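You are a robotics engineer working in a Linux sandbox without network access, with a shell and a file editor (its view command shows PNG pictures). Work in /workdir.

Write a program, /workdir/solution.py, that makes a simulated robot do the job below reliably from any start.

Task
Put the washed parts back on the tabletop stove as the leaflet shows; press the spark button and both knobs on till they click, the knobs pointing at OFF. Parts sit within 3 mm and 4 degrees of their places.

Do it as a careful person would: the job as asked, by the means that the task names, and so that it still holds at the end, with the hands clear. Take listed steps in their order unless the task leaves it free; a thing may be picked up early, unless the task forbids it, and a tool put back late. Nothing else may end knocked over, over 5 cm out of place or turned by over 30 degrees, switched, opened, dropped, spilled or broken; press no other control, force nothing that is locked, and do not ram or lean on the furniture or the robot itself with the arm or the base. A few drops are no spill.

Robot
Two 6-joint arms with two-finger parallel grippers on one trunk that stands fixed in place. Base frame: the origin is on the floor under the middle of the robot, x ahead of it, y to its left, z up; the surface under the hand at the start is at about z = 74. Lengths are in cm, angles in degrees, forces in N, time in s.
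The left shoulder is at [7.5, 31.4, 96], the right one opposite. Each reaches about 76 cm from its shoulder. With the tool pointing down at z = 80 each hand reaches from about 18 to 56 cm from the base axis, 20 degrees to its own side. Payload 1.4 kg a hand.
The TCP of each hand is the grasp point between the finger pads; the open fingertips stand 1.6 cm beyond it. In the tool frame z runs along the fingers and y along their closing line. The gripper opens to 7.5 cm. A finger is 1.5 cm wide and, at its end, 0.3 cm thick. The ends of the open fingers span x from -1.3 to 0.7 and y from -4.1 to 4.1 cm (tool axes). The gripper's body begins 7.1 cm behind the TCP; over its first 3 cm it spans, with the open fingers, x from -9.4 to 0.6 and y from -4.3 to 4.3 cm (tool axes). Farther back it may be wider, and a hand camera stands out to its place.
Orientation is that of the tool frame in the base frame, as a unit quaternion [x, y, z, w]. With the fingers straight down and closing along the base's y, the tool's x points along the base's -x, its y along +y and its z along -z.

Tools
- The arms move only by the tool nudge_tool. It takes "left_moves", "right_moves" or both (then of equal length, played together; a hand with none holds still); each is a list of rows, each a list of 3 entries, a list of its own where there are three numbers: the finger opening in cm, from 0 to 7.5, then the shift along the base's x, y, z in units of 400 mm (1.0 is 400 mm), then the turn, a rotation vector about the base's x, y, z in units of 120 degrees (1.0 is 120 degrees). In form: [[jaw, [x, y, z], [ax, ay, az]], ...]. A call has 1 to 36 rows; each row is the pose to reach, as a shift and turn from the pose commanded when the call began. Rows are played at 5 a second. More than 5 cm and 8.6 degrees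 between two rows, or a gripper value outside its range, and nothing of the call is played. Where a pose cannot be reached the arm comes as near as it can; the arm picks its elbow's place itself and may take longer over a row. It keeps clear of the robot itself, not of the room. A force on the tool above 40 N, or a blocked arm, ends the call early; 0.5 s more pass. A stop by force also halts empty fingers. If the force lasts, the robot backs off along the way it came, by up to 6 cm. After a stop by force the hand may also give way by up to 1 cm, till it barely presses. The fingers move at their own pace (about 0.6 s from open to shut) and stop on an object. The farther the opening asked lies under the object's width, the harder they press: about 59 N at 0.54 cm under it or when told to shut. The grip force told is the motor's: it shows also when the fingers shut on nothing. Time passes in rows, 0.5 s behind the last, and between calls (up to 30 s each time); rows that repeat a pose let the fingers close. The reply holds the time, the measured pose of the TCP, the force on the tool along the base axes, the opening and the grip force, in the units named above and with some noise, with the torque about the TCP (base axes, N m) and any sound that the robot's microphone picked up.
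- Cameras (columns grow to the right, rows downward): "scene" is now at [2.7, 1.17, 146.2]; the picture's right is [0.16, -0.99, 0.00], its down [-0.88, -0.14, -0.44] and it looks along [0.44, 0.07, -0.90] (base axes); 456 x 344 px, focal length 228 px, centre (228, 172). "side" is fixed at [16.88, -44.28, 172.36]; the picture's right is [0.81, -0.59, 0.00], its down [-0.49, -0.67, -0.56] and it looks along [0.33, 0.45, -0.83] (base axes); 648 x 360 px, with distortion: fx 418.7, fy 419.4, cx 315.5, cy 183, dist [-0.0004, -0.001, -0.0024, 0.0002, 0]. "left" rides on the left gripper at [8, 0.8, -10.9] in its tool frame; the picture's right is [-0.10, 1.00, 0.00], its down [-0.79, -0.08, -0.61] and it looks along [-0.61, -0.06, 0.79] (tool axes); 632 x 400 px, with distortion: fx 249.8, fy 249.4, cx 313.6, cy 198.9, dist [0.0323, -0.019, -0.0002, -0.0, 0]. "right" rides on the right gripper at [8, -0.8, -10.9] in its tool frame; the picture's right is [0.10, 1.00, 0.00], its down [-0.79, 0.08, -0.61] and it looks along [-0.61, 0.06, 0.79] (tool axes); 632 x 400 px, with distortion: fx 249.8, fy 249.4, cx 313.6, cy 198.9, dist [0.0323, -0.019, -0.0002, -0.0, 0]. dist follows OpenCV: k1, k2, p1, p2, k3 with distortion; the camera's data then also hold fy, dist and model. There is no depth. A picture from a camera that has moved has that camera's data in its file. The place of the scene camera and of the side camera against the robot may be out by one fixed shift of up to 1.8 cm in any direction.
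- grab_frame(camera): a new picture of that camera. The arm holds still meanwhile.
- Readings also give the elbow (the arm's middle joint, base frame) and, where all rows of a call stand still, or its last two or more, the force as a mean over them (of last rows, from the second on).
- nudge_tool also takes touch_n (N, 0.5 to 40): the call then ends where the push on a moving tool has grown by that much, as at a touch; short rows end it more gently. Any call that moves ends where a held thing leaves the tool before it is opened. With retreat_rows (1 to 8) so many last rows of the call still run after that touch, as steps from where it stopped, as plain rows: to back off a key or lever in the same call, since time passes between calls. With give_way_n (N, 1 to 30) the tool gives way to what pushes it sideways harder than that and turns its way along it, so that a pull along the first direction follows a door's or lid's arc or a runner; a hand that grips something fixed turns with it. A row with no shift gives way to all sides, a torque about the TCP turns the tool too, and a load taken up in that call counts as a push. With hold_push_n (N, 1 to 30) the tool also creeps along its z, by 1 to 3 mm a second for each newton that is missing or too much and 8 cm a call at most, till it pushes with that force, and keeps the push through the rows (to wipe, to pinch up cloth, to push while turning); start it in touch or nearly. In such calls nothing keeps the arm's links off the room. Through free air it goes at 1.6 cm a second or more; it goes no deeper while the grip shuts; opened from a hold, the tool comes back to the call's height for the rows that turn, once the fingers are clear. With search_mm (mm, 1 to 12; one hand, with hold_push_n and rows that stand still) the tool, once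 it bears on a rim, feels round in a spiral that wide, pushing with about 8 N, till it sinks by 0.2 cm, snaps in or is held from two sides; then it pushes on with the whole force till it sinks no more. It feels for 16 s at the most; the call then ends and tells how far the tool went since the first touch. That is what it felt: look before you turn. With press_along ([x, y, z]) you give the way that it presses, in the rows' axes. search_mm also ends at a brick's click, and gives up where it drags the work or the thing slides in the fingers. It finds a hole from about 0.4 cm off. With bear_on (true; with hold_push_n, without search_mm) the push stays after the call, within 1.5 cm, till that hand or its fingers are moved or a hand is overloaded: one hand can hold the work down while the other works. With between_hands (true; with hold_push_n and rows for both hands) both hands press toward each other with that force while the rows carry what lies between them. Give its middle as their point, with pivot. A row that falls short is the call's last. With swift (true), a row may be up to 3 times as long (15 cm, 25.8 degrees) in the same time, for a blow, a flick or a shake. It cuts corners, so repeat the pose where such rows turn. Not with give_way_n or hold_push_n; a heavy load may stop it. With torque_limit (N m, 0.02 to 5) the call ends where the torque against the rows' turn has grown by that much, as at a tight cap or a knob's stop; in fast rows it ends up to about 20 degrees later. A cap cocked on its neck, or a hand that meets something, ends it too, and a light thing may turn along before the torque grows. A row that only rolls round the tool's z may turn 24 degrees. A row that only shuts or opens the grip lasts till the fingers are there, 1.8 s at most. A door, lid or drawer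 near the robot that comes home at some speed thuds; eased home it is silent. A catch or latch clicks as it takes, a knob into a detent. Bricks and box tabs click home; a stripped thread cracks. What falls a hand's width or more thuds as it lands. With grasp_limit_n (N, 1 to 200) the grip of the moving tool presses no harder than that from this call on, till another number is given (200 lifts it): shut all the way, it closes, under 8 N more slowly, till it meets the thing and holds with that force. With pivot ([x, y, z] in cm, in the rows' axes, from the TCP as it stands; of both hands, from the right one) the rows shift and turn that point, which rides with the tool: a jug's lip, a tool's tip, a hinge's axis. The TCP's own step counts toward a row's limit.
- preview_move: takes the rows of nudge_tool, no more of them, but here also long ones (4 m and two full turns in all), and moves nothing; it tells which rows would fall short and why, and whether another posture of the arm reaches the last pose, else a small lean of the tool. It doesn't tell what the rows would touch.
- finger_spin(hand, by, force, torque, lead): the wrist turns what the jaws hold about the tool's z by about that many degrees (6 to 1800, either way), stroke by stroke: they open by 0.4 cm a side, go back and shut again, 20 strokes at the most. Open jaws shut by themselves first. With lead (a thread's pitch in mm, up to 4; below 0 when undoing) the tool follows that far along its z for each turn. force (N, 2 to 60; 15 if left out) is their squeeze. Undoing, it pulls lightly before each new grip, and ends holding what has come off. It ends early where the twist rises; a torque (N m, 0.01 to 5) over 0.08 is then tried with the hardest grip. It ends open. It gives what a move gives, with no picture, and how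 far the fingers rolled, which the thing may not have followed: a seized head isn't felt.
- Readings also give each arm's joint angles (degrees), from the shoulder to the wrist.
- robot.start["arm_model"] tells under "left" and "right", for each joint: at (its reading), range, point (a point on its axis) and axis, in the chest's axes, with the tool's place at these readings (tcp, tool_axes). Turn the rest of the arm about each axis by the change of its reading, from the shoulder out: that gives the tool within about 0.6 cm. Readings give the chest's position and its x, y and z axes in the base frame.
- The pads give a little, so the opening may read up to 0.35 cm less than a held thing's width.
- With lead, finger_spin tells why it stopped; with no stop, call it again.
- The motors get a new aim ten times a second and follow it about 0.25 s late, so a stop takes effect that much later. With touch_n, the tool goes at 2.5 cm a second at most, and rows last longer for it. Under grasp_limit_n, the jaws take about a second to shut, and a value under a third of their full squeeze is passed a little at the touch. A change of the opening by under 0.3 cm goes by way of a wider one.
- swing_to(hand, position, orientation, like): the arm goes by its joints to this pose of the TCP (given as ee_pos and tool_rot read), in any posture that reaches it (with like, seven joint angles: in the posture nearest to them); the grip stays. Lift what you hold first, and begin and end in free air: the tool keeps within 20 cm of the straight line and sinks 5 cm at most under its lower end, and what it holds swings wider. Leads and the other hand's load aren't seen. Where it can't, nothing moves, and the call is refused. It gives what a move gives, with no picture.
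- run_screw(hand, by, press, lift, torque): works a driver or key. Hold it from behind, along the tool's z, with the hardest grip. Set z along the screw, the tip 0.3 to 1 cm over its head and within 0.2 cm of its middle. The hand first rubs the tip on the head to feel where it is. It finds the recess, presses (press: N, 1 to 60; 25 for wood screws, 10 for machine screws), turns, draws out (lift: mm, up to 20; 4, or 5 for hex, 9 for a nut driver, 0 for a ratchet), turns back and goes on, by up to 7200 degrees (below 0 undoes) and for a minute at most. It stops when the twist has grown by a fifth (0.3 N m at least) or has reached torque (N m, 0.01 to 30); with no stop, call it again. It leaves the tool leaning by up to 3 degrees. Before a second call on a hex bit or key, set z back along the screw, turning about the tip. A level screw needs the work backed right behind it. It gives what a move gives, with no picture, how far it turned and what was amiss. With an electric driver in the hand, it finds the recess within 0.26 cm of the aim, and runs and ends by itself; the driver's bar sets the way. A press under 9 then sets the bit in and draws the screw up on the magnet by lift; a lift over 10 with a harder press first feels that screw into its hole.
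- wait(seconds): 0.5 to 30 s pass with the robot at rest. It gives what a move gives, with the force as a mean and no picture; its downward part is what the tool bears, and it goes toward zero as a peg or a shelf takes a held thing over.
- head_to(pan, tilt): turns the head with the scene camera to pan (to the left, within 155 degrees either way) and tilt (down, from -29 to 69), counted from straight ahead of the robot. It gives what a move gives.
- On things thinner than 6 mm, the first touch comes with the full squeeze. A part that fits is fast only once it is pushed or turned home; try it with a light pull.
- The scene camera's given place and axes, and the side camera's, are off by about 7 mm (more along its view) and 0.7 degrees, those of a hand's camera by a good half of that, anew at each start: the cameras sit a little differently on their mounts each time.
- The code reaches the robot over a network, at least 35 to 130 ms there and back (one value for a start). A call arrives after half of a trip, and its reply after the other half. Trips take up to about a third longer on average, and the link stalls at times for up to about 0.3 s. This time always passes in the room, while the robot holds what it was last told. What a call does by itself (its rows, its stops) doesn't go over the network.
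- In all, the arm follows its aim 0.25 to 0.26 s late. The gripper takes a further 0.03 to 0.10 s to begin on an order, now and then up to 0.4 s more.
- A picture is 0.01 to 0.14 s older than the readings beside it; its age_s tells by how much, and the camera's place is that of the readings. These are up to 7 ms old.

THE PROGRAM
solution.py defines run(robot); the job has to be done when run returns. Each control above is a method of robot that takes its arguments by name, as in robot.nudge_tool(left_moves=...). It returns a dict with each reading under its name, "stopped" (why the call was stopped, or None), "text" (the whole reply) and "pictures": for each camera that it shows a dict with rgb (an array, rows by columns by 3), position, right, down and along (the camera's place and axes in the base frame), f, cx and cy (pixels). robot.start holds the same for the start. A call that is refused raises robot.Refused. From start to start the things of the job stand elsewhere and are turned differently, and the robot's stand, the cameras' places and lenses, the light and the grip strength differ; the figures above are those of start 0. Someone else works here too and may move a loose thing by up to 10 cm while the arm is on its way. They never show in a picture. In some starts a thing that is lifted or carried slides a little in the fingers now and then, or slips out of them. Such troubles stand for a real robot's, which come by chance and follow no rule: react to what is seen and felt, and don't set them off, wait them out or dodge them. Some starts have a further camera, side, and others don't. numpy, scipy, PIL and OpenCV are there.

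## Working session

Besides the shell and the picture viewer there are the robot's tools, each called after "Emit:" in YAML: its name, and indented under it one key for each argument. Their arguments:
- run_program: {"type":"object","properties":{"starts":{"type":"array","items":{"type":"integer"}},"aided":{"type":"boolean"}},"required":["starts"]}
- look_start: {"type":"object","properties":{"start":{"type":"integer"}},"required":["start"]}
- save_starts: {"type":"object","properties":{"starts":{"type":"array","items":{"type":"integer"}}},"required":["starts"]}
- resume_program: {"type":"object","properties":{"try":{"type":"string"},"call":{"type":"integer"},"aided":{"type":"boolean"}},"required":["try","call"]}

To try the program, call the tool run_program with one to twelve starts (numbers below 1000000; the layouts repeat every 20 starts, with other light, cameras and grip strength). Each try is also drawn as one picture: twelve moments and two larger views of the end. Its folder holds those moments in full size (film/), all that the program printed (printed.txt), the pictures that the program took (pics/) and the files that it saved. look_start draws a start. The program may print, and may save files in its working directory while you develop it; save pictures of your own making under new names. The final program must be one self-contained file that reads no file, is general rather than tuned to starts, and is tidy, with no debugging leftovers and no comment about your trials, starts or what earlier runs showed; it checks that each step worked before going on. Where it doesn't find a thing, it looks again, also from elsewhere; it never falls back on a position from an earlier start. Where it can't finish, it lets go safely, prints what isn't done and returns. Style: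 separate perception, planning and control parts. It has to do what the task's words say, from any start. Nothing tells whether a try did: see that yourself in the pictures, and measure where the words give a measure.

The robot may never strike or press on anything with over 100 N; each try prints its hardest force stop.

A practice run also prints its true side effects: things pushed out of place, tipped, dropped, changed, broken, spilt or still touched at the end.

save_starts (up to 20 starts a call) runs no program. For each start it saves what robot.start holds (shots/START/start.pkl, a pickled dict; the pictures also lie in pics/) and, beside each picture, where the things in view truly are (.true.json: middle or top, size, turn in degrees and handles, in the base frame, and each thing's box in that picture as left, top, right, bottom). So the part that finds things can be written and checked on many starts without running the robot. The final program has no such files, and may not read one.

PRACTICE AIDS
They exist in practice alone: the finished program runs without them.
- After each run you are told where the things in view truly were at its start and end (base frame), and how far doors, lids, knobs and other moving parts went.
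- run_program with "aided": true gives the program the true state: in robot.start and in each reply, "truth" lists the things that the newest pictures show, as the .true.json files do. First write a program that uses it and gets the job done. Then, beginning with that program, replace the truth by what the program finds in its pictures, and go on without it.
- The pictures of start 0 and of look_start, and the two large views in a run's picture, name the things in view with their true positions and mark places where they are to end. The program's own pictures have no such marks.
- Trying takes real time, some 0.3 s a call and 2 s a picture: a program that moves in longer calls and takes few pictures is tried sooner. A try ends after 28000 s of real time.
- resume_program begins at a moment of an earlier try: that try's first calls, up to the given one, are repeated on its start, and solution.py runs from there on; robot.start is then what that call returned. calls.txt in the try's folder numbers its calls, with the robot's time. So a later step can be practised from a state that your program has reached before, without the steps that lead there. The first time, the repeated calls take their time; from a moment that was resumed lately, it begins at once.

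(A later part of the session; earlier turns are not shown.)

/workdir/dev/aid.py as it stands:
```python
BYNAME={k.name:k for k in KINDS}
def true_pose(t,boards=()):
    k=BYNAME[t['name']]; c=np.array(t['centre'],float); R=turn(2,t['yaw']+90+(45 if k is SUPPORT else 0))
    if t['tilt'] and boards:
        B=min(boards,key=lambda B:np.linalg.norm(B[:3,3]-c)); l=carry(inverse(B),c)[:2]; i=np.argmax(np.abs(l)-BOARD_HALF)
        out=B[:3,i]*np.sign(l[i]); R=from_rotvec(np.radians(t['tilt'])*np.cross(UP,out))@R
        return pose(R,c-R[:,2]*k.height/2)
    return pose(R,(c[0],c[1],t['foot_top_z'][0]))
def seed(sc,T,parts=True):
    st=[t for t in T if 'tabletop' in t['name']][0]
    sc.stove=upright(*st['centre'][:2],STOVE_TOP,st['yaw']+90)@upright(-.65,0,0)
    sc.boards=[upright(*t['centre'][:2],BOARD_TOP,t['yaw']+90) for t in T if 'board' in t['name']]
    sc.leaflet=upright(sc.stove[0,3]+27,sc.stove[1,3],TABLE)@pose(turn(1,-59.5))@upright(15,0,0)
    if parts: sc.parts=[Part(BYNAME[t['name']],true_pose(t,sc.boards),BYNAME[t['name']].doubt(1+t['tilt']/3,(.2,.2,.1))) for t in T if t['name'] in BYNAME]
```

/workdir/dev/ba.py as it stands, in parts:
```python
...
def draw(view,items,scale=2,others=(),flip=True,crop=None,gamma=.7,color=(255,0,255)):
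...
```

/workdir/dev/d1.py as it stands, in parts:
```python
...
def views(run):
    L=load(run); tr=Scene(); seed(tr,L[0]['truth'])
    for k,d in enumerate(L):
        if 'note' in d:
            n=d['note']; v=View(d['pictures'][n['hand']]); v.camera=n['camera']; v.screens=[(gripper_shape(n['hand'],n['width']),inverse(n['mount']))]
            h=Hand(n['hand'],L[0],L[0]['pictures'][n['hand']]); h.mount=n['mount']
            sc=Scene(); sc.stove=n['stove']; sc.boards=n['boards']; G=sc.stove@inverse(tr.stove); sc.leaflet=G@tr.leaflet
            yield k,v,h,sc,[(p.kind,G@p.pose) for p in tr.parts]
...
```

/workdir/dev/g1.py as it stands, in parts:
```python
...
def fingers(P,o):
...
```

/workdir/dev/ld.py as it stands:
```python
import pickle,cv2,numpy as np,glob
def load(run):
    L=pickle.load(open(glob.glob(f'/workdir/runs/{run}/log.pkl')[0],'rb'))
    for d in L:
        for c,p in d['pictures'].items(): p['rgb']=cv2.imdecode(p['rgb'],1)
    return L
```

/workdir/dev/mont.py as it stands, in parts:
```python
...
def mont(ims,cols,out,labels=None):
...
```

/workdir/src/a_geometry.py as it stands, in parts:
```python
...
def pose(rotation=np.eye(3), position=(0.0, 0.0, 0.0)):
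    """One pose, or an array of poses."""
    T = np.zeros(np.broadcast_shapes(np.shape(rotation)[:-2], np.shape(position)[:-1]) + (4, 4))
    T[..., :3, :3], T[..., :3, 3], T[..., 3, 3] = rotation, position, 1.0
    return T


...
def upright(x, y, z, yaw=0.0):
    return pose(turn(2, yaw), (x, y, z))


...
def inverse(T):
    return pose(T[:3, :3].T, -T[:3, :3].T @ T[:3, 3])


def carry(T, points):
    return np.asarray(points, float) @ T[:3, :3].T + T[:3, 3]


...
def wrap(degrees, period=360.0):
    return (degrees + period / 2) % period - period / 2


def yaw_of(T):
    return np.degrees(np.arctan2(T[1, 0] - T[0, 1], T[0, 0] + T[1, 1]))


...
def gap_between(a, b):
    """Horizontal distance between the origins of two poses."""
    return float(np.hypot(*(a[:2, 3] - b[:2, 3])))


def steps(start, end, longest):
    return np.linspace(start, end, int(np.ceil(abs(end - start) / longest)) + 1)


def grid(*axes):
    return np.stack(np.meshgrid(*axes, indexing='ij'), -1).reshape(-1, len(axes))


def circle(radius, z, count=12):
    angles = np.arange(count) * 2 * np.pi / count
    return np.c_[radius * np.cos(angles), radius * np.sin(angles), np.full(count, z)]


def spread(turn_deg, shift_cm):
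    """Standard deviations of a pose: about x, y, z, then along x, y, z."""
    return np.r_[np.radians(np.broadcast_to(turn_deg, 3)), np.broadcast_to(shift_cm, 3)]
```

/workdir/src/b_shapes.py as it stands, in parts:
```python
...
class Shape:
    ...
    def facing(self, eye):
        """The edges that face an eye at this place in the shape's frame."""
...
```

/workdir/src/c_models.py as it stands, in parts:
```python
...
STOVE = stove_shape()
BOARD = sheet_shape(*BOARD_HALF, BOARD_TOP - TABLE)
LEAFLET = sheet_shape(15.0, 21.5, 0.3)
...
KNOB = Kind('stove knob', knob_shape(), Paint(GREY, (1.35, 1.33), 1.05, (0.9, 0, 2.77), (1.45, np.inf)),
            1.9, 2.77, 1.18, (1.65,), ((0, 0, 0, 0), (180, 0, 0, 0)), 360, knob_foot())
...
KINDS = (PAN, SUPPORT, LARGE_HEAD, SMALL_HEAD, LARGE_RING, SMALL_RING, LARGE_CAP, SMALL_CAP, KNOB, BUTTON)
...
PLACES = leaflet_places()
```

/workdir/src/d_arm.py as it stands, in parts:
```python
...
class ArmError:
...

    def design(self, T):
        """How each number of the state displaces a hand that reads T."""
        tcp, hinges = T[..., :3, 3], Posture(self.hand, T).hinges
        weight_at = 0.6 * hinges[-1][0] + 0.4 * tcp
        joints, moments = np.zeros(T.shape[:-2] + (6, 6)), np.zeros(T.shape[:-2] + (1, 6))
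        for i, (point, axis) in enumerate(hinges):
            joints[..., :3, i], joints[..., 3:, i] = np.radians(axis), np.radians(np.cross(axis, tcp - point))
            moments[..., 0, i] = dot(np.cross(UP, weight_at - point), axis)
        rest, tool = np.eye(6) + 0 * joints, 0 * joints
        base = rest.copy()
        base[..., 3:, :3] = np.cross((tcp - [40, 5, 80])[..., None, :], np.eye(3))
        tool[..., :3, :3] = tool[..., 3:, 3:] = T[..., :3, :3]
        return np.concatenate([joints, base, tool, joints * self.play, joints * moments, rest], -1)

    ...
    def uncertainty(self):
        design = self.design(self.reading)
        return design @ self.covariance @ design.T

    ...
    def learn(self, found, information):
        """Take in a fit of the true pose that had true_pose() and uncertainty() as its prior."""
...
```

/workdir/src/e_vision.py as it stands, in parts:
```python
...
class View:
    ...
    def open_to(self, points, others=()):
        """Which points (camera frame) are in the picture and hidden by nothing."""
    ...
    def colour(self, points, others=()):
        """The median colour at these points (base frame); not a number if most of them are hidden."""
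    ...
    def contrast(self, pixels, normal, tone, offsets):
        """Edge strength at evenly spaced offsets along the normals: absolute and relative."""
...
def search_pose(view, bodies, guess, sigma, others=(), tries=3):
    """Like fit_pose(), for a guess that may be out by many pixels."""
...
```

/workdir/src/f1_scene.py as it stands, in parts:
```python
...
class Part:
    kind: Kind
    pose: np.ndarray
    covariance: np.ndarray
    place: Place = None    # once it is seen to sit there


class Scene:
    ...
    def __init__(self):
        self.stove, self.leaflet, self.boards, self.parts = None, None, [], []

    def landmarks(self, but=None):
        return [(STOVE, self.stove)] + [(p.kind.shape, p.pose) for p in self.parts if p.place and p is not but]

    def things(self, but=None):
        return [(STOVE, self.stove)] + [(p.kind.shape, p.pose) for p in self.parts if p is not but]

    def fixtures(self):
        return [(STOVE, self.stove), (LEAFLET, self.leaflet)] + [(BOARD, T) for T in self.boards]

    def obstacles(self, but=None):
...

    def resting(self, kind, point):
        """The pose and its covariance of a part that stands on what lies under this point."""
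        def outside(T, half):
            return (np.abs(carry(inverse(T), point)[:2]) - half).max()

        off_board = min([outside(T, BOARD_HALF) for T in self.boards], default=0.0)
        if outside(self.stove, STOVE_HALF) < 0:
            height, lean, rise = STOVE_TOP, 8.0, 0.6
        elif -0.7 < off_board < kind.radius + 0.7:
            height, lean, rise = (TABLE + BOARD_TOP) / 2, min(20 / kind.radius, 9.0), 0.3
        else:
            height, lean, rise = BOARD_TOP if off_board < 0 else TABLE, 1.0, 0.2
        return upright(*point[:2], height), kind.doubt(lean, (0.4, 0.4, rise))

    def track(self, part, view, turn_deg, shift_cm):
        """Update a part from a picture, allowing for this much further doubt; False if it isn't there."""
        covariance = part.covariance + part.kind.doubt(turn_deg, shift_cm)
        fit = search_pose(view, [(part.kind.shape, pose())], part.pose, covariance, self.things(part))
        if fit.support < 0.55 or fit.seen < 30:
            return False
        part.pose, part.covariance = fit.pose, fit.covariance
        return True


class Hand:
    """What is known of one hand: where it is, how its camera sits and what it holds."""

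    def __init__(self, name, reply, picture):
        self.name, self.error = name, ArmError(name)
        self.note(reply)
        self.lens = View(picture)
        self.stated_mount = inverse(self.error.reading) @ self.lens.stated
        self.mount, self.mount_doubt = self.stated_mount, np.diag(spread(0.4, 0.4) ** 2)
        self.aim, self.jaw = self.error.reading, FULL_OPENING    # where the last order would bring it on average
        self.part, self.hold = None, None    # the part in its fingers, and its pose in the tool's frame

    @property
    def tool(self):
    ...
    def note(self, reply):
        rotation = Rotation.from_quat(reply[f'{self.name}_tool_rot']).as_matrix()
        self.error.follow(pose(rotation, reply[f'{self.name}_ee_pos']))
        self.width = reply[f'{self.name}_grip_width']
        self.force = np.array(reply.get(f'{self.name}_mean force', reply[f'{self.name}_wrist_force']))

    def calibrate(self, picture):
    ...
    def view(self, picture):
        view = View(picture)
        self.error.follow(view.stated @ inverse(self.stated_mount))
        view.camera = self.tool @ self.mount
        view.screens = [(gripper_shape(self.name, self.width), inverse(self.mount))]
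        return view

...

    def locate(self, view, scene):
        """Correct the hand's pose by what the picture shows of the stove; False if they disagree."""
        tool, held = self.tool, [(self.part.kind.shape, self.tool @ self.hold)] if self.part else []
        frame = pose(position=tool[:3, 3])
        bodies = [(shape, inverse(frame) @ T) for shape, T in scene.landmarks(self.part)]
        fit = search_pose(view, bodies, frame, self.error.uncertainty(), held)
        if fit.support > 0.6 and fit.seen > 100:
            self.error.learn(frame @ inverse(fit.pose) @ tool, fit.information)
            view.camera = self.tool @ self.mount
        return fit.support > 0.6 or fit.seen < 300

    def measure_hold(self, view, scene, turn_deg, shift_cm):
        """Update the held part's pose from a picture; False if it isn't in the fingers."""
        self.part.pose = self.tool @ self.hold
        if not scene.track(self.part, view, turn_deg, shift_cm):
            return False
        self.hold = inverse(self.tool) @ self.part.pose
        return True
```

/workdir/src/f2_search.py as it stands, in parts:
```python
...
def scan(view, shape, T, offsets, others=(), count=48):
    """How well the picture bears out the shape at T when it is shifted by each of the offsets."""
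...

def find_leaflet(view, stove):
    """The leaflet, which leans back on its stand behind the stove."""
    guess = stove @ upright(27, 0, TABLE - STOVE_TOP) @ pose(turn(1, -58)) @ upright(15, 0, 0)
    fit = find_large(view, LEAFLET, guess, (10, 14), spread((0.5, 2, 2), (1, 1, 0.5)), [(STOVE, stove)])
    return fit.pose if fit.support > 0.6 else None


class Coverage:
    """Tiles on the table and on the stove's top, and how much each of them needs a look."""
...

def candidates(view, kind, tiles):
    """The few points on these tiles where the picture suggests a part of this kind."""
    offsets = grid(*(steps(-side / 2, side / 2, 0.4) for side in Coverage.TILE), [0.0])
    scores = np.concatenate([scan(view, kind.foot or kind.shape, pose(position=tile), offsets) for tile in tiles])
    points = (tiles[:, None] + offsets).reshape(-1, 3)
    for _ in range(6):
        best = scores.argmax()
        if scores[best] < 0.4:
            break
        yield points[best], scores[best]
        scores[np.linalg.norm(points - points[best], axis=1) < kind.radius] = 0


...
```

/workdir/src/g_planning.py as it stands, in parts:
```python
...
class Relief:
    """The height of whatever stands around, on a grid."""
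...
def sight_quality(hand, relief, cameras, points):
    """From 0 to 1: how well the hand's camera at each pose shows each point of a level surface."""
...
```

```bash
cd /workdir && python - <<'EOF'
s=open('src/f2_search.py').read()
a=s.index("def candidates(")
s=s[:a]+'''def has_colour(view, kind, T, others):
    paint = kind.paint
    face = view.colour(carry(T, circle(*paint.face)), others)
    if not all(low <= ratio <= high for ratio, (low, high) in zip(face[1:] / face[:-1], paint.colour)):
        return False
    return not face.mean() > paint.shade * view.colour(carry(T, circle(kind.radius + 1.2, 0)), others).mean()


def has_spot(view, kind, T, others):
    paint = kind.paint
    if paint.contrast is None:
        return True
    spot, face = (view.colour(carry(T, points), others).mean() for points in ([paint.spot], circle(*paint.face)))
    return paint.contrast[0] < spot / face < paint.contrast[1]


def candidates(view, kind, tiles):
    """The points on these tiles where the picture suggests the outline of a part of this kind."""
    offsets = grid(*(steps(-side / 2, side / 2, 0.4) for side in Coverage.TILE), [0.0])
    scores = np.concatenate([scan(view, kind.foot or kind.shape, pose(position=tile), offsets) for tile in tiles])
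    points = (tiles[:, None] + offsets).reshape(-1, 3)
    for _ in range(15):
        best = scores.argmax()
        if scores[best] < 0.45:
            break
        yield points[best]
        scores[np.linalg.norm(points - points[best], axis=1) < kind.radius] = 0


def fit_parts(view, scene, kind, point, others):
    """The parts of this kind, however turned, that the picture may show near the point."""
    guess, covariance = scene.resting(kind, point)
    eye = view.camera[:3, 3]
    guess[:3, 3] = eye + (point - eye) * (guess[2, 3] - eye[2]) / (point[2] - eye[2])
    if not has_colour(view, kind, guess, others):
        return
    if kind.period:
        offsets = grid(*[steps(-0.3, 0.3, 0.3)] * 2, [0.0])
        trials = [guess @ upright(0, 0, 0, yaw) for yaw in np.arange(0, kind.period, 6 if kind.radius > 4 else 10)]
        guess = max(trials, key=lambda T: scan(view, kind.shape, T, offsets, count=100).max())
    elif not has_spot(view, kind, guess, others):
        return
    for yaw in range(0, kind.period or 1, 180):
        fit = search_pose(view, [(kind.shape, pose())], guess @ upright(0, 0, 0, yaw), covariance, others, tries=1)
        if fit.support > 0.64 and fit.seen > 25 and all(test(view, kind, fit.pose, others)
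                                                        for test in (has_colour, has_spot)):
            edges = kind.shape.facing(carry(inverse(fit.pose), eye))
            shown = view.open_to(carry(inverse(view.camera) @ fit.pose, edges.points),
                                 [(shape, inverse(view.camera) @ T) for shape, T in others]).mean()
            if shown > 0.55:
                yield Part(kind, fit.pose, fit.covariance, fit.support * shown * (fit.seen / kind.radius) ** 0.1)


def find_parts(view, scene, kinds, tiles):
    """Add to the scene the parts of these kinds that the picture shows on the tiles."""
    for kind in kinds:
        others = scene.landmarks()
        for point in candidates(view, kind, tiles):
            for part in fit_parts(view, scene, kind, point, others):
                scene.admit(part)
'''
open('src/f2_search.py','w').write(s)

s=open('src/f1_scene.py').read()
s=s.replace('''    covariance: np.ndarray
    place: Place = None    # once it is seen to sit there
''','''    covariance: np.ndarray
    merit: float = 1.0     # of the sighting that told what it is
    place: Place = None    # once it is seen to sit there
''')
s=s.replace('''    def resting(self''','''    def loose(self, kind):
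        return [p for p in self.parts if p.kind is kind and not p.place]

    def missing(self):
        return [kind for kind in KINDS
                if sum(p.kind is kind for p in self.parts) < sum(place.kind is kind for place in PLACES)]

    def admit(self, new):
        """Take in a sighted part, unless better sightings leave no room for it."""
        def clash(part):
            small, large = sorted([part.kind.radius, new.kind.radius])
            return gap_between(part.pose, new.pose) < large < 2.7 * small

        rivals = [p for p in self.parts if clash(p)]
        if new.kind not in self.missing() and not any(p.kind is new.kind for p in rivals):
            rivals.append(min(self.parts, key=lambda p: (p.kind is not new.kind, bool(p.place), p.merit)))
        if all(p.merit < new.merit and not p.place for p in rivals):
            self.parts = [p for p in self.parts if p not in rivals] + [new]

    def resting(self''')
open('src/f1_scene.py','w').write(s)
EOF
cat > dev/d5.py <<'EOF'
exec(open('/workdir/dev/d1.py').read().split("if __name__")[0])
for run in sys.argv[1:]:
    parts=[]; print(run); 
    for k,v,h,sc,truth in views(run):
        sc.parts=parts; cov=Coverage(sc.stove); q=sight_quality(h,Relief(sc.fixtures()),v.camera[None],cov.tiles)[0]; t=time.time()
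        adm=sc.admit; log=[]
        def admit(p):
            K,T=min(truth,key=lambda x:gap_between(x[1],p.pose)); ok=K is p.kind and gap_between(T,p.pose)<1 and (not K.period or abs(wrap(yaw_of(T)-yaw_of(p.pose),K.period))<15)
            if not ok: log.append('%s@%s(%.1f) m%.2f'%(p.kind.name,K.name,gap_between(T,p.pose),p.merit))
            p.ok=ok; adm(p)
        sc.admit=admit
        find_parts(v,sc,KINDS,cov.tiles[q>.15]); parts=sc.parts
        print('  ',k,'%.1fs'%(time.time()-t),len(parts),'bad',sum(not p.ok for p in parts),log)
    print('  missing',[k.name for k in sc.missing()],'merits',np.sort([p.merit for p in parts]).round(2))
EOF
(python dev/d5.py 008_start16 008_start10 008_start9 > /tmp/a.txt 2>&1 &  python dev/d5.py 008_start1 008_start13 008_start6 > /tmp/b.txt 2>&1; wait); cat /tmp/a.txt /tmp/b.txt | cut -c1-220
```

```text
008_start16
   8 10.1s 4 bad 0 ['stove knob@small burner cap(0.4) m0.99']
   10 3.8s 5 bad 1 ['stove knob@stove knob(0.5) m0.66']
   12 3.2s 5 bad 1 []
   14 5.7s 8 bad 0 []
   16 6.5s 8 bad 0 []
   18 2.6s 8 bad 0 []
   20 4.0s 9 bad 0 []
   24 14.3s 10 bad 0 ['large flame ring@small flame ring(0.6) m0.91', 'small burner cap@small burner cap(17.0) m0.73', 'small burner cap@large burner cap(0.7) m0.99']
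   26 1.8s 10 bad 0 []
   29 1.1s 10 bad 0 []
   31 4.7s 13 bad 0 ['small flame ring@large flame ring(0.8) m1.12']
   33 3.2s 13 bad 0 []
   35 5.9s 13 bad 0 ['small flame ring@large flame ring(0.6) m1.06']
   38 2.8s 13 bad 0 []
  missing [] merits [1.41 1.42 1.48 1.48 1.49 1.5  1.51 1.52 1.53 1.55 1.56 1.57 1.59]
008_start10
   8 11.9s 5 bad 1 ['small flame ring@large flame ring(0.7) m0.96', 'small flame ring@large flame ring(1.0) m0.90', 'small burner cap@stove knob(0.2) m0.96', 'stove knob@stove knob(0.2) m1.14', 'stove knob@stove knob(0.2
   10 2.2s 5 bad 1 []
   12 3.7s 5 bad 1 []
   14 5.4s 9 bad 1 []
   16 5.7s 9 bad 1 []
   18 3.3s 9 bad 1 []
   20 6.1s 10 bad 0 ['small flame ring@large flame ring(0.6) m1.09']
   24 9.3s 10 bad 0 []
   26 1.8s 10 bad 0 []
   29 1.2s 10 bad 0 []
   31 6.7s 12 bad 0 ['small flame ring@large flame ring(0.5) m1.10']
   33 6.7s 12 bad 0 []
   35 3.6s 12 bad 0 []
   38 5.3s 12 bad 0 ['small burner cap@stove knob(0.2) m1.07']
  missing ['small burner head'] merits [1.26 1.41 1.44 1.44 1.47 1.48 1.5  1.5  1.52 1.52 1.52 1.56]
008_start9
   8 11.9s 6 bad 1 ['small flame ring@large flame ring(0.7) m1.17', 'stove knob@stove knob(0.1) m1.23']
   10 7.0s 8 bad 2 ['stove knob@stove knob(0.1) m1.21']
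   12 3.4s 8 bad 2 []
   14 4.4s 10 bad 1 []
   16 3.7s 10 bad 1 []
   18 2.6s 10 bad 1 []
   20 5.8s 10 bad 1 []
   23 11.2s 11 bad 1 ['small flame ring@large flame ring(0.5) m1.03', 'stove knob@stove knob(0.1) m1.24']
   25 4.6s 11 bad 1 []
   27 1.3s 11 bad 1 []
   29 5.5s 13 bad 1 []
   31 9.5s 13 bad 0 ['small flame ring@large flame ring(0.7) m1.05']
   33 7.4s 13 bad 0 []
   35 5.3s 13 bad 0 ['small flame ring@large flame ring(0.6) m0.72']
  missing [] merits [1.35 1.4  1.48 1.49 1.51 1.51 1.51 1.51 1.54 1.56 1.57 1.57 1.63]
008_start1
   8 11.6s 8 bad 0 ['large burner cap@small burner head(0.6) m1.06']
   10 7.8s 8 bad 0 ['large burner cap@small burner head(0.5) m0.68']
   12 5.5s 8 bad 0 []
   14 5.0s 10 bad 0 []
   16 6.4s 10 bad 0 []
   18 4.5s 10 bad 0 []
   20 9.3s 11 bad 0 ['small flame ring@large flame ring(0.6) m1.12']
   24 8.3s 11 bad 0 ['small flame ring@large flame ring(0.7) m1.15']
   26 3.0s 11 bad 0 []
   29 1.2s 11 bad 0 []
   31 6.0s 13 bad 0 []
   33 9.5s 13 bad 0 []
   35 8.0s 13 bad 0 []
   37 4.4s 13 bad 0 []
  missing [] merits [0.77 1.3  1.39 1.4  1.42 1.44 1.45 1.46 1.47 1.52 1.52 1.52 1.54]
008_start13
   8 12.0s 6 bad 1 ['stove knob@stove knob(0.1) m1.12', 'stove knob@stove knob(0.1) m1.07']
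   10 4.9s 7 bad 1 []
   12 5.8s 8 bad 2 ['stove knob@large flame ring(21.5) m0.74']
   14 4.2s 10 bad 2 []
   16 5.9s 10 bad 1 []
   18 7.2s 10 bad 1 []
   20 5.3s 10 bad 1 []
   23 9.6s 11 bad 2 ['large burner head@large burner head(24.5) m1.02', 'small burner head@large burner head(24.5) m1.13', 'small burner cap@stove knob(0.4) m1.04', 'stove knob@large burner head(24.8) m0.94']
   25 4.9s 11 bad 2 []
   27 1.3s 11 bad 2 []
   29 5.3s 13 bad 1 []
   31 5.2s 13 bad 1 ['small flame ring@large flame ring(0.5) m1.14']
   33 5.1s 13 bad 0 []
   35 2.7s 13 bad 0 []
  missing [] merits [1.17 1.33 1.34 1.36 1.36 1.38 1.39 1.39 1.4  1.47 1.56 1.57 1.57]
008_start6
   8 11.6s 7 bad 2 ['stove knob@stove knob(0.0) m1.24', 'stove knob@stove knob(0.0) m1.20', 'stove knob@small burner cap(16.1) m0.99']
   10 8.0s 8 bad 2 ['small flame ring@large flame ring(6.1) m0.92']
   12 3.8s 8 bad 2 []
   14 3.7s 10 bad 2 []
   16 5.7s 10 bad 1 []
   18 8.6s 10 bad 1 []
   21 4.7s 10 bad 1 ['stove knob@stove knob(0.1) m1.22']
   25 14.2s 11 bad 2 ['small burner cap@large burner cap(8.1) m1.13', 'small burner cap@large flame ring(15.8) m0.71']
   27 3.7s 11 bad 1 ['small burner cap@stove knob(0.4) m0.97']
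   29 1.5s 11 bad 1 []
   31 3.8s 13 bad 1 []
   33 8.0s 13 bad 1 ['small flame ring@large flame ring(0.8) m0.76', 'large burner cap@small burner cap(0.7) m0.57', 'stove knob@small burner cap(0.2) m0.87']
   35 9.7s 13 bad 1 []
   37 3.8s 13 bad 1 []
  missing [] merits [1.13 1.21 1.36 1.38 1.43 1.46 1.48 1.49 1.5  1.52 1.54 1.57 1.58]
```

```bash
cd /workdir && cat > dev/d6.py <<'EOF'
exec(open('/workdir/dev/d1.py').read().split("if __name__")[0])
ims=[];lab=[]
for run in sys.argv[1:]:
    for k,v,h,sc,truth in views(run):
        cov=Coverage(sc.stove); q=sight_quality(h,Relief(sc.fixtures()),v.camera[None],cov.tiles)[0]
        def admit(p):
            K,T=min(truth,key=lambda x:gap_between(x[1],p.pose)); e=wrap(yaw_of(T)-yaw_of(p.pose))
            if K is not KNOB or abs(e)>10:
                d=carry(inverse(v.camera),p.pose[:3,3])[2]
                ims.append(cv2.resize(draw(v,[(KNOB.shape,p.pose)],6,crop=(carry(p.pose,[0,0,1.3]),3.2*250/d)),(200,200))); lab.append('%s %d e%.0f m%.2f'%(run[9:],k,e,p.merit))
        sc.admit=admit
        find_parts(v,sc,[KNOB],cov.tiles[q>.15])
mont(ims,6,'v/a.png',lab)
EOF
python dev/d6.py 008_start16 008_start10 008_start9 008_start13 008_start6
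```

```text
(no output)
```

View /workdir/v/a.png

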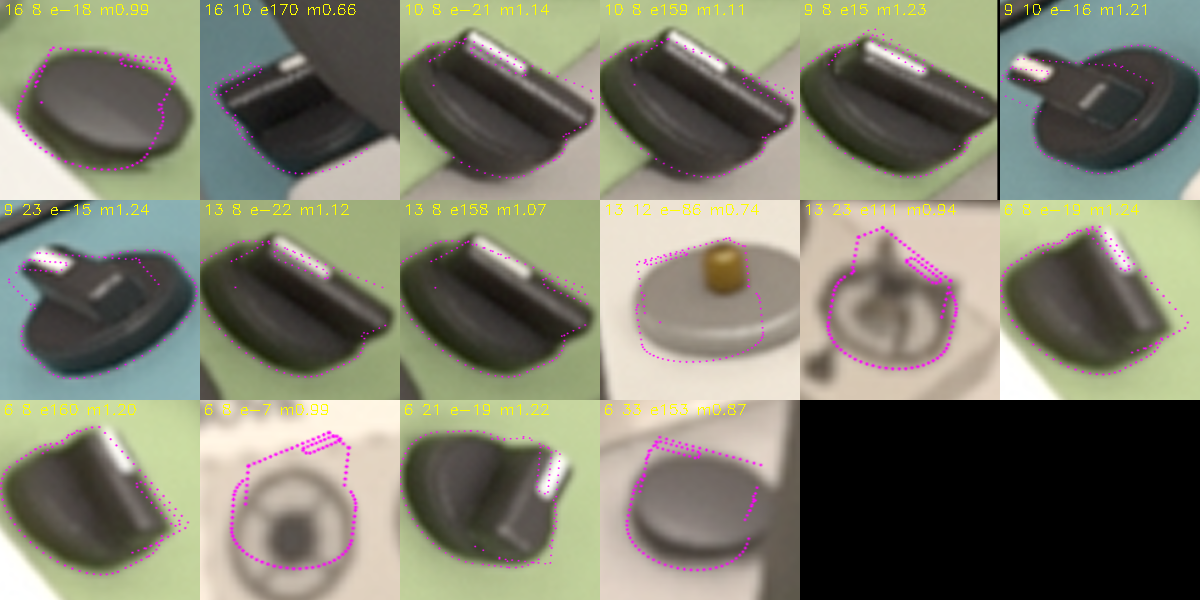

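```bash
cd /workdir && python - <<'EOF'
s=open('src/f2_search.py').read()
s=s.replace('''        offsets = grid(*[steps(-0.3, 0.3, 0.3)] * 2, [0.0])
''','''        offsets, covariance[2, 2] = grid(*[steps(-0.5, 0.5, 0.17)] * 2, [0.0]), np.radians(9) ** 2
''')
s=s.replace('''    for kind in kinds:
        others = scene.landmarks()
''','''    others = scene.landmarks() + [(LEAFLET, scene.leaflet)]
    for kind in kinds:
''')
open('src/f2_search.py','w').write(s)
EOF
(python dev/d5.py 008_start16 008_start10 008_start9 > /tmp/a.txt 2>&1 &  python dev/d5.py 008_start1 008_start13 008_start6 > /tmp/b.txt 2>&1; wait); cat /tmp/a.txt /tmp/b.txt | grep -v "bad 0 \[\]" | cut -c1-220
```

```text
008_start16
   10 4.5s 5 bad 1 ['stove knob@stove knob(0.5) m0.65']
   12 2.7s 5 bad 1 []
   24 14.8s 10 bad 0 ['large flame ring@small flame ring(0.6) m0.91', 'small burner cap@small burner cap(17.0) m0.73', 'small burner cap@large burner cap(0.7) m0.99', 'stove knob@stove knob(0.1) m1.29']
   31 4.9s 13 bad 0 ['small flame ring@large flame ring(0.8) m1.12']
   35 6.2s 13 bad 0 ['small flame ring@large flame ring(0.6) m1.06']
  missing [] merits [1.41 1.42 1.48 1.48 1.49 1.5  1.51 1.52 1.53 1.55 1.56 1.57 1.59]
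008_start10
   8 12.5s 5 bad 0 ['small flame ring@large flame ring(0.7) m0.96', 'small flame ring@large flame ring(1.0) m0.90', 'small burner cap@stove knob(0.2) m0.96']
   20 5.7s 10 bad 0 ['small flame ring@large flame ring(0.6) m1.09']
   31 7.7s 12 bad 0 ['small flame ring@large flame ring(0.5) m1.10']
   38 6.1s 12 bad 0 ['small burner cap@stove knob(0.2) m1.07']
  missing ['small burner head'] merits [1.26 1.41 1.44 1.44 1.47 1.48 1.5  1.5  1.52 1.52 1.53 1.56]
008_start9
   8 12.6s 6 bad 0 ['small flame ring@large flame ring(0.7) m1.17']
   23 13.0s 11 bad 0 ['small flame ring@large flame ring(0.5) m1.03']
   31 9.5s 13 bad 0 ['small flame ring@large flame ring(0.7) m1.05']
   35 5.1s 13 bad 0 ['small flame ring@large flame ring(0.6) m0.72']
  missing [] merits [1.35 1.4  1.48 1.49 1.51 1.51 1.51 1.53 1.53 1.56 1.57 1.57 1.63]
008_start1
   8 10.0s 8 bad 0 ['large burner cap@small burner head(0.6) m1.06']
   10 8.1s 8 bad 0 ['large burner cap@small burner head(0.5) m0.68']
   20 7.0s 11 bad 0 ['small flame ring@large flame ring(0.6) m1.12']
   24 8.6s 11 bad 0 ['small flame ring@large flame ring(0.7) m1.15']
  missing [] merits [0.77 1.3  1.39 1.4  1.42 1.44 1.45 1.46 1.48 1.52 1.52 1.52 1.54]
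008_start13
   12 5.7s 8 bad 1 ['stove knob@large flame ring(21.5) m0.73', 'stove knob@large flame ring(20.0) m0.74']
   14 5.6s 10 bad 1 []
   23 7.9s 10 bad 0 ['small burner cap@stove knob(0.4) m1.04']
   31 6.5s 13 bad 0 ['small flame ring@large flame ring(0.5) m1.14']
  missing [] merits [1.17 1.34 1.36 1.38 1.39 1.39 1.39 1.4  1.47 1.48 1.56 1.57 1.57]
008_start6
   8 8.3s 6 bad 1 ['stove knob@stove knob(0.0) m1.26', 'stove knob@stove knob(0.0) m1.22']
   10 7.8s 7 bad 1 ['small flame ring@large flame ring(6.1) m0.92']
   12 3.2s 7 bad 1 []
   14 4.6s 9 bad 1 []
   16 5.8s 10 bad 1 []
   18 7.7s 10 bad 1 []
   25 14.0s 11 bad 1 ['small burner cap@large burner cap(8.1) m1.13', 'small burner cap@large flame ring(15.8) m0.71', 'stove knob@stove knob(0.1) m1.08', 'stove knob@large burner cap(1.0) m0.77']
   27 2.6s 11 bad 1 ['small burner cap@stove knob(0.4) m0.97']
   29 1.0s 11 bad 1 []
   31 3.0s 13 bad 1 []
   33 5.6s 13 bad 1 ['small flame ring@large flame ring(0.8) m0.76', 'large burner cap@small burner cap(0.7) m0.57', 'stove knob@small burner cap(0.2) m0.87']
   35 7.5s 13 bad 1 []
   37 4.1s 13 bad 1 []
  missing [] merits [1.13 1.21 1.37 1.38 1.43 1.46 1.48 1.49 1.5  1.52 1.54 1.57 1.58]
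```

```bash
cd /workdir && ls runs runs/007_start14 && ls runs/007_start14/film | head -20 && grep -c . runs/007_start14/printed.txt && sed -n 1,400p runs/007_start14/printed.txt | grep -n -i -A22 "left stove knob" | cut -c1-200 | head -60
```

```text
runs:
002_start0
003_start2
003_start7
004_start14
005_start14
006_start14
007_start14
008_start1
008_start10
008_start13
008_start16
008_start6
008_start9

runs/007_start14:
calls.txt
film
film.png
log.pkl
pics
printed.txt
solution.py
00_0s.png
01_33s.png
02_61s.png
03_98s.png
04_124s.png
05_154s.png
06_197s.png
07_240s.png
08_303s.png
09_424s.png
10_525s.png
11_628s.png
529
398:left stove knob left cost 0.8 lean 5 direct
399-   pic 271 left locate sup 0.75 seen 2011 [  0.4  -0.3   0.0 |  0.11 -0.01  0.07] 
400-     track stove knob sup 0.79 seen 294 [  1.1   1.4  -0.8 | -0.02  0.01 -0.21] sd [  1.0   0.7   0.7 |  0.02  0.04  0.11] 
```

```bash
cd /workdir && sed -n 398,529p runs/007_start14/printed.txt | cut -c1-190 | grep -v "^   call.*hold_push_n': \(15\|22\|30\)" | grep -v "press \(15\|22\|30\)"
```

```text
left stove knob left cost 0.8 lean 5 direct
   pic 271 left locate sup 0.75 seen 2011 [  0.4  -0.3   0.0 |  0.11 -0.01  0.07] 
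     track stove knob sup 0.79 seen 294 [  1.1   1.4  -0.8 | -0.02  0.01 -0.21] sd [  1.0   0.7   0.7 |  0.02  0.04  0.11] 
     TRUTH [28.9, 36.0, 76.0] 167.0 0 [74.6, 77.4] est [28.88 36.01 74.39] lean 1.7
   pic 273 left locate sup 0.78 seen 681 [  0.0  -0.0  -0.0 | -0.07  0.03 -0.05] 
     track stove knob sup 0.75 seen 335 [  0.3  -0.1  -0.1 | -0.09  0.05 -0.02] sd [  0.8   0.5   0.5 |  0.02  0.04  0.08] 
   call 274 left {'touch_n': 10} F [-2.1, -1.7, 8.8] w 2.98 stopped: None []
   pic 275 left locate sup 0.85 seen 148 [ -0.0  -0.0   0.0 |  0.02 -0.01  0.01] 
     track stove knob sup 0.73 seen 315 [  0.2  -0.3  -0.1 |  0.02  0.01 -0.02] sd [  0.7   0.4   0.4 |  0.02  0.03  0.06] 
     TRUTH [28.9, 36.0, 76.0] 167.0 0 [74.6, 77.4] est [28.81 36.08 74.34] lean 1.8
  at pick [ -0.5   0.4  -0.0 |  0.11 -0.07  0.18]
  width 1.11 51.6 [-1.76 -3.61 15.47]
   pic 282 left locate sup 0.75 seen 626 [ -0.0  -0.1   0.0 |  0.00  0.02 -0.02] 
     track stove knob sup 0.62 seen 240 [ -0.9   1.7  -0.7 | -0.21 -0.29 -0.45] sd [  1.6   0.8   0.7 |  0.03  0.05  0.08] 
     TRUTH [29.0, 36.0, 78.1] 166.0 1 [76.6, 79.5] est [28.76 35.7  76.16] lean 2.8
  hold vs plan [ -1.1   2.1  -0.6 | -0.20 -0.31 -0.51] width 1.11
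  lift 0.00
   pic 284 left locate sup 0.84 seen 2946 [  0.1  -0.3  -0.1 |  0.10  0.09  0.05] 
     track stove knob sup 0.71 seen 249 [  0.0   0.7   0.3 | -0.21  0.02  0.05] sd [  0.5   0.9   0.6 |  0.04  0.02  0.10] 
   pic 286 left locate sup 0.84 seen 2871 [ -0.1   0.1   0.1 |  0.02 -0.03 -0.02] 
     track stove knob sup 0.75 seen 242 [  0.2   0.2  -0.0 | -0.04  0.01  0.07] sd [  0.4   0.8   0.5 |  0.03  0.02  0.07] 
     TRUTH [35.9, 17.5, 84.3] -89.0 2 [82.8, 85.8] est [36.15 17.49 82.51] lean 0.3
  over goal [  0.2   0.2   0.2 | -0.06 -0.02  0.06]
  over goal [  0.1  -0.3   0.1 |  0.06 -0.09 -0.01]
   call 289 left {'touch_n': 8} F [0.1, 0.8, -0.1] w 1.11 stopped: None []
  down (reading) [  0.1  -0.4   0.1 |  0.13 -0.09 -0.01] [ 0.1  0.8 -0.1]
   pic 290 left locate sup 0.83 seen 2754 [ -0.0  -0.0   0.0 |  0.03 -0.01  0.01] 
     track stove knob sup 0.73 seen 250 [  0.3   0.1  -0.2 | -0.07  0.02  0.08] sd [  0.4   0.8   0.5 |  0.04  0.02  0.08] 
     TRUTH [36.1, 17.4, 82.5] -89.0 2 [81.0, 84.0] est [36.29 17.45 80.8 ] lean 0.5
   call 291 left {'hold_push_n': 8, 'press_along': [0, 0, -1]} F [1.2, 0.2, 6.7] w 1.11 stopped: None ['heard: snap']
  press 8 [  0.1  -0.3  -0.1 |  0.11 -0.09 -0.49] [1.92 0.21 6.08]
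   pic 295 left locate sup 0.44 seen 2509 [  0.0   0.0   0.0 |  0.00  0.00  0.00] DISAGREE
     track stove knob sup 0.80 seen 171 [  0.3  -0.1  -0.1 |  0.03  0.02  0.11] sd [  0.5   0.9   0.5 |  0.06  0.02  0.08] 
     TRUTH [36.2, 17.5, 82.0] -89.0 1 [80.6, 83.5] est [36.18 17.5  80.  ] lean 0.3
   pic 298 left locate sup 0.85 seen 3004 [ -0.0  -0.0   0.0 | -0.01  0.01  0.01] 
     track stove knob sup 0.82 seen 320 [ -0.5  -0.0  -0.6 | -0.01  0.01 -0.10] sd [  0.5   1.0   0.6 |  0.03  0.02  0.08] 
     TRUTH [36.2, 17.5, 82.0] -89.0 0 [80.6, 83.4] est [36.2  17.52 80.65] lean 0.5
  placed [ -0.5  -0.0  -0.6 | -0.01  0.01 -0.10]
right stove knob right cost 0.6 lean 5 direct
   pic 301 right locate sup 0.80 seen 3350 [  0.1  -0.1   0.0 | -0.02  0.01  0.04] 
     track stove knob sup 0.87 seen 299 [ -0.3   0.3   1.1 | -0.01 -0.02 -0.04] sd [  0.9   0.6   0.7 |  0.02  0.04  0.08] 
     TRUTH [34.4, -16.7, 76.0] 18.0 0 [74.6, 77.4] est [ 34.39 -16.72  74.56] lean 0.4
   pic 303 right locate sup 0.82 seen 2106 [  0.0  -0.1   0.0 |  0.03  0.01  0.01] 
     track stove knob sup 0.88 seen 327 [ -0.1   0.1  -0.0 | -0.02  0.00 -0.01] sd [  0.7   0.4   0.5 |  0.02  0.03  0.05] 
   call 304 right {'touch_n': 10} F [-0.2, 0.0, 0.6] w 2.97 stopped: None []
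   pic 305 right locate sup 0.81 seen 1332 [ -0.0   0.0  -0.0 |  0.02  0.00 -0.01] 
     track stove knob sup 0.80 seen 299 [  0.1   0.2   0.1 |  0.02  0.06 -0.01] sd [  0.6   0.4   0.5 |  0.02  0.03  0.04] 
     TRUTH [34.4, -16.7, 76.0] 18.0 0 [74.6, 77.4] est [ 34.38 -16.65  74.53] lean 0.6
  at pick [ -0.1  -0.1  -0.2 |  0.11 -0.21  0.04]
  width 1.09 52.2 [-0.86 -0.47  2.24]
   pic 311 right locate sup 0.83 seen 2170 [  0.0  -0.1   0.0 |  0.03  0.03  0.04] 
     track stove knob sup 0.85 seen 225 [ -0.9   0.4   1.4 | -0.05  0.15 -0.06] sd [  1.2   0.7   0.6 |  0.03  0.04  0.06] 
     TRUTH [34.4, -16.6, 78.3] 19.0 1 [76.8, 79.7] est [ 34.34 -16.63  76.77] lean 1.9
  hold vs plan [ -0.8   0.5   1.1 | -0.11  0.21 -0.10] width 1.09
  lift 0.00
   pic 313 right locate sup 0.87 seen 3081 [  0.0  -0.2   0.0 |  0.00 -0.06  0.00] 
     track stove knob sup 0.82 seen 223 [ -0.1  -0.1  -0.0 | -0.02 -0.02  0.03] sd [  0.6   0.9   0.7 |  0.04  0.02  0.05] 
   pic 315 right locate sup 0.84 seen 2804 [ -0.0   0.0  -0.0 |  0.05 -0.07  0.01] 
     track stove knob sup 0.79 seen 226 [ -0.0  -0.2  -0.0 | -0.01  0.00  0.02] sd [  0.5   0.9   0.7 |  0.03  0.01  0.04] 
     TRUTH [36.0, -1.5, 84.0] -91.0 1 [82.5, 85.5] est [36.09 -1.49 82.55] lean 0.6
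  over goal [  0.2  -0.6  -0.0 | -0.12  0.02  0.10]
  over goal [  0.1  -0.1   0.1 | -0.03  0.08 -0.02]
   call 318 right {'touch_n': 8} F [-0.9, -0.5, 0.3] w 1.09 stopped: None []
  down (reading) [  0.2  -0.3  -0.0 |  0.15  0.04  0.01] [-0.9 -0.5  0.3]
   pic 319 right locate sup 0.81 seen 2760 [ -0.1   0.0   0.1 | -0.09  0.05 -0.04] 
     track stove knob sup 0.89 seen 231 [ -0.1  -0.2  -0.0 | -0.01 -0.00  0.00] sd [  0.4   0.9   0.5 |  0.03  0.01  0.05] 
     TRUTH [36.1, -1.5, 82.2] -91.0 1 [80.7, 83.6] est [36.23 -1.46 80.73] lean 0.5
   call 320 right {'hold_push_n': 8, 'press_along': [0, 0, -1]} F [1.3, 0.8, 7.1] w 1.09 stopped: None ['heard: snap']
  press 8 [ -0.1  -0.4   0.1 | -0.03  0.09 -0.22] [1.62 0.38 7.67]
   pic 324 right locate sup 0.40 seen 2559 [  0.0   0.0   0.0 |  0.00  0.00  0.00] DISAGREE
     track stove knob sup 0.83 seen 152 [ -0.1  -0.1   0.1 | -0.03 -0.01  0.02] sd [  0.4   0.8   0.5 |  0.07  0.02  0.06] 
     TRUTH [36.2, -1.5, 82.0] -91.0 1 [80.6, 83.5] est [35.87 -1.62 80.06] lean 0.3
   pic 327 right locate sup 0.84 seen 3032 [  0.0   0.0  -0.2 |  0.07 -0.05 -0.02] 
     track stove knob sup 0.89 seen 320 [  0.8  -0.1   1.0 |  0.02  0.03 -0.14] sd [  0.5   1.0   0.6 |  0.04  0.01  0.06] 
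     TRUTH [36.2, -1.5, 82.0] -91.0 0 [80.6, 83.4] est [36.23 -1.48 80.61] lean 0.8
  placed [  0.8  -0.1   1.0 |  0.02  0.03 -0.14]
spark button right cost 0.3 lean 10 direct
   pic 329 right locate sup 0.79 seen 1466 [ -0.1   0.0  -0.2 |  0.04 -0.05  0.04] 
     track spark button sup 0.99 seen 118 [ -0.2  -0.2   0.0 |  0.09  0.03 -0.02] sd [  1.0   1.3   0.0 |  0.07  0.03  0.10] 
     TRUTH [46.1, -25.4, 75.6] -90.0 0 [74.6, 76.6] est [ 46.19 -25.37  74.58] lean 0.2
   pic 331 right locate sup 0.80 seen 1017 [ -0.0   0.0  -0.0 |  0.01 -0.01  0.01] 
     track spark button sup 0.99 seen 134 [  0.0  -0.0  -0.0 |  0.01 -0.01 -0.00] sd [  0.8   1.3   0.0 |  0.05  0.02  0.07] 
   call 332 right {'touch_n': 10} F [-0.2, 0.4, 0.4] w 4.01 stopped: None []
   pic 333 right locate sup 0.82 seen 721 [  0.0  -0.0   0.0 | -0.01  0.02  0.00] 
     track spark button sup 0.94 seen 143 [ -0.1   0.2  -0.0 |  0.03 -0.01 -0.06] sd [  0.7   1.3   0.0 |  0.05  0.02  0.05] 
     TRUTH [46.1, -25.4, 75.6] -90.0 0 [74.6, 76.6] est [ 46.22 -25.4   74.51] lean 0.2
  at pick [ -0.0  -0.4  -0.0 | -0.05 -0.02 -0.42]
  width 2.05 52.1 [0.7  0.16 0.74]
   pic 340 right locate sup 0.78 seen 1255 [ -0.0   0.1   0.1 | -0.05  0.05 -0.02] 
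     track spark button sup 0.99 seen 78 [ -0.5  -0.1  -0.0 | -0.00 -0.00  0.09] sd [  2.5   2.9   0.0 |  0.07  0.04  0.07] 
     TRUTH [46.0, -25.3, 77.9] -90.0 0 [76.9, 78.9] est [ 46.06 -25.34  76.91] lean 0.6
  hold vs plan [ -0.3  -0.3   0.0 | -0.02 -0.01  0.23] width 2.05
  lift 0.00
   pic 342 right locate sup 0.86 seen 4081 [ -0.1  -0.1   0.2 | -0.09  0.10  0.08] 
     track spark button sup 0.97 seen 75 [  0.1  -0.4  -0.0 |  0.00 -0.00  0.01] sd [  2.4   2.5   0.0 |  0.04  0.06  0.07] 
   pic 344 right locate sup 0.85 seen 3338 [  0.0  -0.0   0.0 | -0.00 -0.01 -0.02] 
     track spark button sup 0.98 seen 78 [  0.1  -0.2   0.0 | -0.00  0.00 -0.00] sd [  2.3   2.2   0.0 |  0.03  0.05  0.06] 
     TRUTH [36.2, 7.9, 83.5] -50.0 1 [82.5, 84.6] est [36.16  7.9  82.53] lean 0.3
  over goal [  0.3  -0.1   0.2 | -0.05 -0.10  0.08]
  over goal [  0.2  -0.0   0.2 | -0.01 -0.05 -0.03]
   call 346 right {'touch_n': 8} F [-0.5, 0.3, 1.7] w 2.05 stopped: None []
  down (reading) [  0.3  -0.3   0.1 |  0.11  0.07  0.07] [-0.5  0.3  1.7]
   pic 347 right locate sup 0.83 seen 2961 [  0.0   0.0   0.0 |  0.02  0.03 -0.01] 
     track spark button sup 0.98 seen 75 [ -0.2   0.0   0.0 |  0.01  0.03 -0.03] sd [  2.2   2.0   0.0 |  0.04  0.05  0.06] 
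     TRUTH [36.2, 8.0, 81.8] -50.0 1 [80.7, 82.8] est [36.26  8.02 80.71] lean 0.2
   call 348 right {'hold_push_n': 8, 'press_along': [0, 0, -1]} F [0.7, 1.9, 10.9] w 2.05 stopped: None ['heard: snap']
  press 8 [  0.3  -0.3   0.1 |  0.12  0.14 -0.20] [0.09 1.02 7.57]
   pic 352 right locate sup 0.37 seen 2800 [  0.0   0.0   0.0 |  0.00  0.00  0.00] DISAGREE
     track spark button sup 0.98 seen 29 [  0.0  -0.1  -0.0 | -0.01  0.01 -0.00] sd [  2.2   2.1   0.0 |  0.07  0.09  0.09] NOT THERE
     TRUTH [36.2, 8.0, 81.6] -50.0 0 [80.6, 82.7] est [36.08  7.85 79.97] lean 0.2
   pic 355 right locate sup 0.85 seen 3587 [ -0.1   0.0  -0.0 | -0.01 -0.05 -0.07] 
     track spark button sup 0.98 seen 127 [  0.4  -0.0   0.0 | -0.01  0.02 -0.08] sd [  1.7   1.3   0.0 |  0.04  0.05  0.08] 
     TRUTH [36.2, 8.0, 81.6] -50.0 0 [80.6, 82.6] est [36.2   8.02 80.67] lean 0.4
  placed [  0.4  -0.0   0.0 | -0.01  0.02 -0.08]
```

```bash
cd /workdir && python - <<'EOF'
s=open('src/f1_scene.py').read()
s=s.replace('''    def fixtures(self):
        return [(STOVE, self.stove), (LEAFLET, self.leaflet)] + [(BOARD, T) for T in self.boards]
''','''    def fixtures(self):
        return [(STOVE, self.stove)] + [(LEAFLET, T) for T in self.leaflets] + [(BOARD, T) for T in self.boards]
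''')
s=s.replace("self.stove, self.leaflet, self.boards, self.parts = None, None, [], []","self.stove, self.leaflets, self.boards, self.parts = None, [], [], []")
s=s.replace('''    def loose(self, kind):''','''    def open_places(self):
        return [place for place in PLACES if not any(p.place is place for p in self.parts)]

    def covered(self, place):
        """Whether a later part sits over this place."""
        return any(gap_between(later.local, place.local) < 1 and later not in self.open_places()
                   for later in PLACES[PLACES.index(place) + 1:])

    def move_stove(self, motion):
        self.stove = motion @ self.stove
        for part in self.parts:
            if part.place:
                part.pose = motion @ part.pose

    def loose(self, kind):''')
a=s.index("    def track(self"); b=s.index("\n\nclass Hand")
s=s[:a]+'''    def track(self, part, view, turn_deg, shift_cm):
        """Update a part from a picture, allowing for this much further doubt; False if it isn't there."""
        bodies, others = [(part.kind.shape, pose())], self.things(part)
        expected, disturbed = (search_pose(view, bodies, part.pose, part.covariance + part.kind.doubt(*doubt), others)
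                               for doubt in ((turn_deg, shift_cm), (5, 0.5)))
        fit = disturbed if disturbed.support > expected.support + 0.05 else expected
        if fit.support < 0.58 or fit.seen < 20 or not has_colour(view, part.kind, fit.pose, others):
            return False
        part.pose, part.covariance = fit.pose, fit.covariance
        return True
'''+s[b:]
a=s.index("    def locate(self")
s=s[:a]+'''    def locate(self, view, scene):
        """Correct the hand's pose by what the picture shows of the stove; False if it doesn't show it."""
        tool, held = self.tool, [(self.part.kind.shape, self.tool @ self.hold)] if self.part else []
        frame = pose(position=tool[:3, 3])
        bodies = [(shape, inverse(frame) @ T) for shape, T in scene.landmarks(self.part)]
        fit = search_pose(view, bodies, frame, self.error.uncertainty(), held)
        if fit.support < 0.6 and fit.seen > 300:
            self.error.allow_for_flex()
            fit = search_pose(view, bodies, frame, self.error.uncertainty(), held)
        if fit.support < 0.6 or fit.seen < 100:
            return False
        self.error.learn(frame @ inverse(fit.pose) @ tool, fit.information)
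        view.camera = self.tool @ self.mount
        return True

    def measure_hold(self, view, scene, turn_deg, shift_cm):
        """Update the held part's pose from a picture; False if it isn't seen in the fingers."""
        part, carried = self.part, self.tool @ self.hold
        axes = np.kron(np.eye(2), carried[:3, :3] @ part.pose[:3, :3].T)
        part.pose, part.covariance = carried, axes @ part.covariance @ axes.T
        found = scene.track(part, view, turn_deg, shift_cm)
        self.hold = inverse(self.tool) @ part.pose
        return found
'''
s=s.replace('''        self.part, self.hold = None, None    # the part in its fingers, and its pose in the tool's frame
''','''        self.part, self.hold = None, None    # the part in its fingers, and its pose in the tool's frame
        self.heard = ''                      # in the newest call
''')
s=s.replace('''        self.force = np.array(reply.get(f'{self.name}_mean force', reply[f'{self.name}_wrist_force']))
''','''        self.heard = str(reply.get('heard', ''))
''').replace("        self.heard = ''                      # in the newest call\n","")
open('src/f1_scene.py','w').write(s)

s=open('src/d_arm.py').read()
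s=s.replace('''    def design(self, T):''','''    def allow_for_flex(self):
        """The arm bears on something and may be bent by it."""
        self.covariance[30:, 30:] += np.diag(spread(0.8, 0.35) ** 2)

    def design(self, T):''')
open('src/d_arm.py','w').write(s)

s=open('src/f2_search.py').read()
s=s.replace('''def find_leaflet(view, stove):''','''def find_leaflets(view, stove):''').replace("return fit.pose if fit.support > 0.6 else None","return [fit.pose] if fit.support > 0.6 else []")
s=s.replace("others = scene.landmarks() + [(LEAFLET, scene.leaflet)]","others = scene.landmarks() + [(LEAFLET, T) for T in scene.leaflets]")
open('src/f2_search.py','w').write(s)
EOF
sed -i 's/sc.leaflet=\(.*\)$/sc.leaflets=[\1]/' dev/aid.py; sed -i 's/sc.leaflet=G@tr.leaflet/sc.leaflets=[G@tr.leaflets[0]]/' dev/d1.py
python - <<'EOF'
import sys; sys.path.insert(0,'/workdir/dev')
from ld import *
L=load('007_start14')
for k in (291,): print({a:b for a,b in L[k].items() if a not in ('pictures','truth','kw','text','note')})
for d in L:
    if d.get('heard') or d.get('stopped'): print(L.index(d) if 0 else '',d.get('heard'),'|',d.get('stopped'))
EOF
```

```text
{'stopped': None, 't': 493.8, 'left_ee_pos': [36.17, 17.29, 83.64], 'left_tool_rot': [0.002, 0.999, 0.013, -0.044], 'left_wrist_force': [1.2, 0.2, 6.7], 'left_mean force': [1.92, 0.21, 6.08], 'left_torque': [0.06, 0.37, -0.04], 'left_grip_width': 1.11, 'left_grip_force': 51.9, 'left_joint angles': [20.1, 32.8, 0.0, 96.8, 55.6, 89.7, 19.8], 'left_elbow': [21.35, 24.42, 118.25], 'right_ee_pos': [24.98, -48.15, 99.0], 'right_tool_rot': [0.005, 1.0, -0.01, 0.001], 'right_wrist_force': [0.5, 0.4, 0.4], 'right_mean force': [-0.25, 0.26, -0.07], 'right_torque': [0.01, -0.03, -0.04], 'right_grip_width': 2.35, 'right_grip_force': 0.0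, 'right_joint angles': [-37.4, 4.5, 0.0, 97.6, 77.1, 90.8, -36.8], 'right_elbow': [9.3, -32.49, 122.36], "left joints allow a turn about the tool's z of": [140.0, -100.0], 'chest position': [-0.01, 0.01, 96.0], 'chest axes': [[1.0, 0.0, 0.0], [0.0, 1.0, 0.0], [0.0, 0.0, 1.0]], 'head pan, tilt': [4.8, 60.2], 'heard': 'snap', 'tag': 'nudge_tool'}
 None | stopped in row 7 (right hand): the held thing left the tool; the commanded pose is now the measured one
 None | stopped in row 5 (left hand): the force on the tool changed by as much as was asked; the commanded pose now lies on the row's line, as far along as the tool got
 snap | None
 snap | None
 snap | None
```

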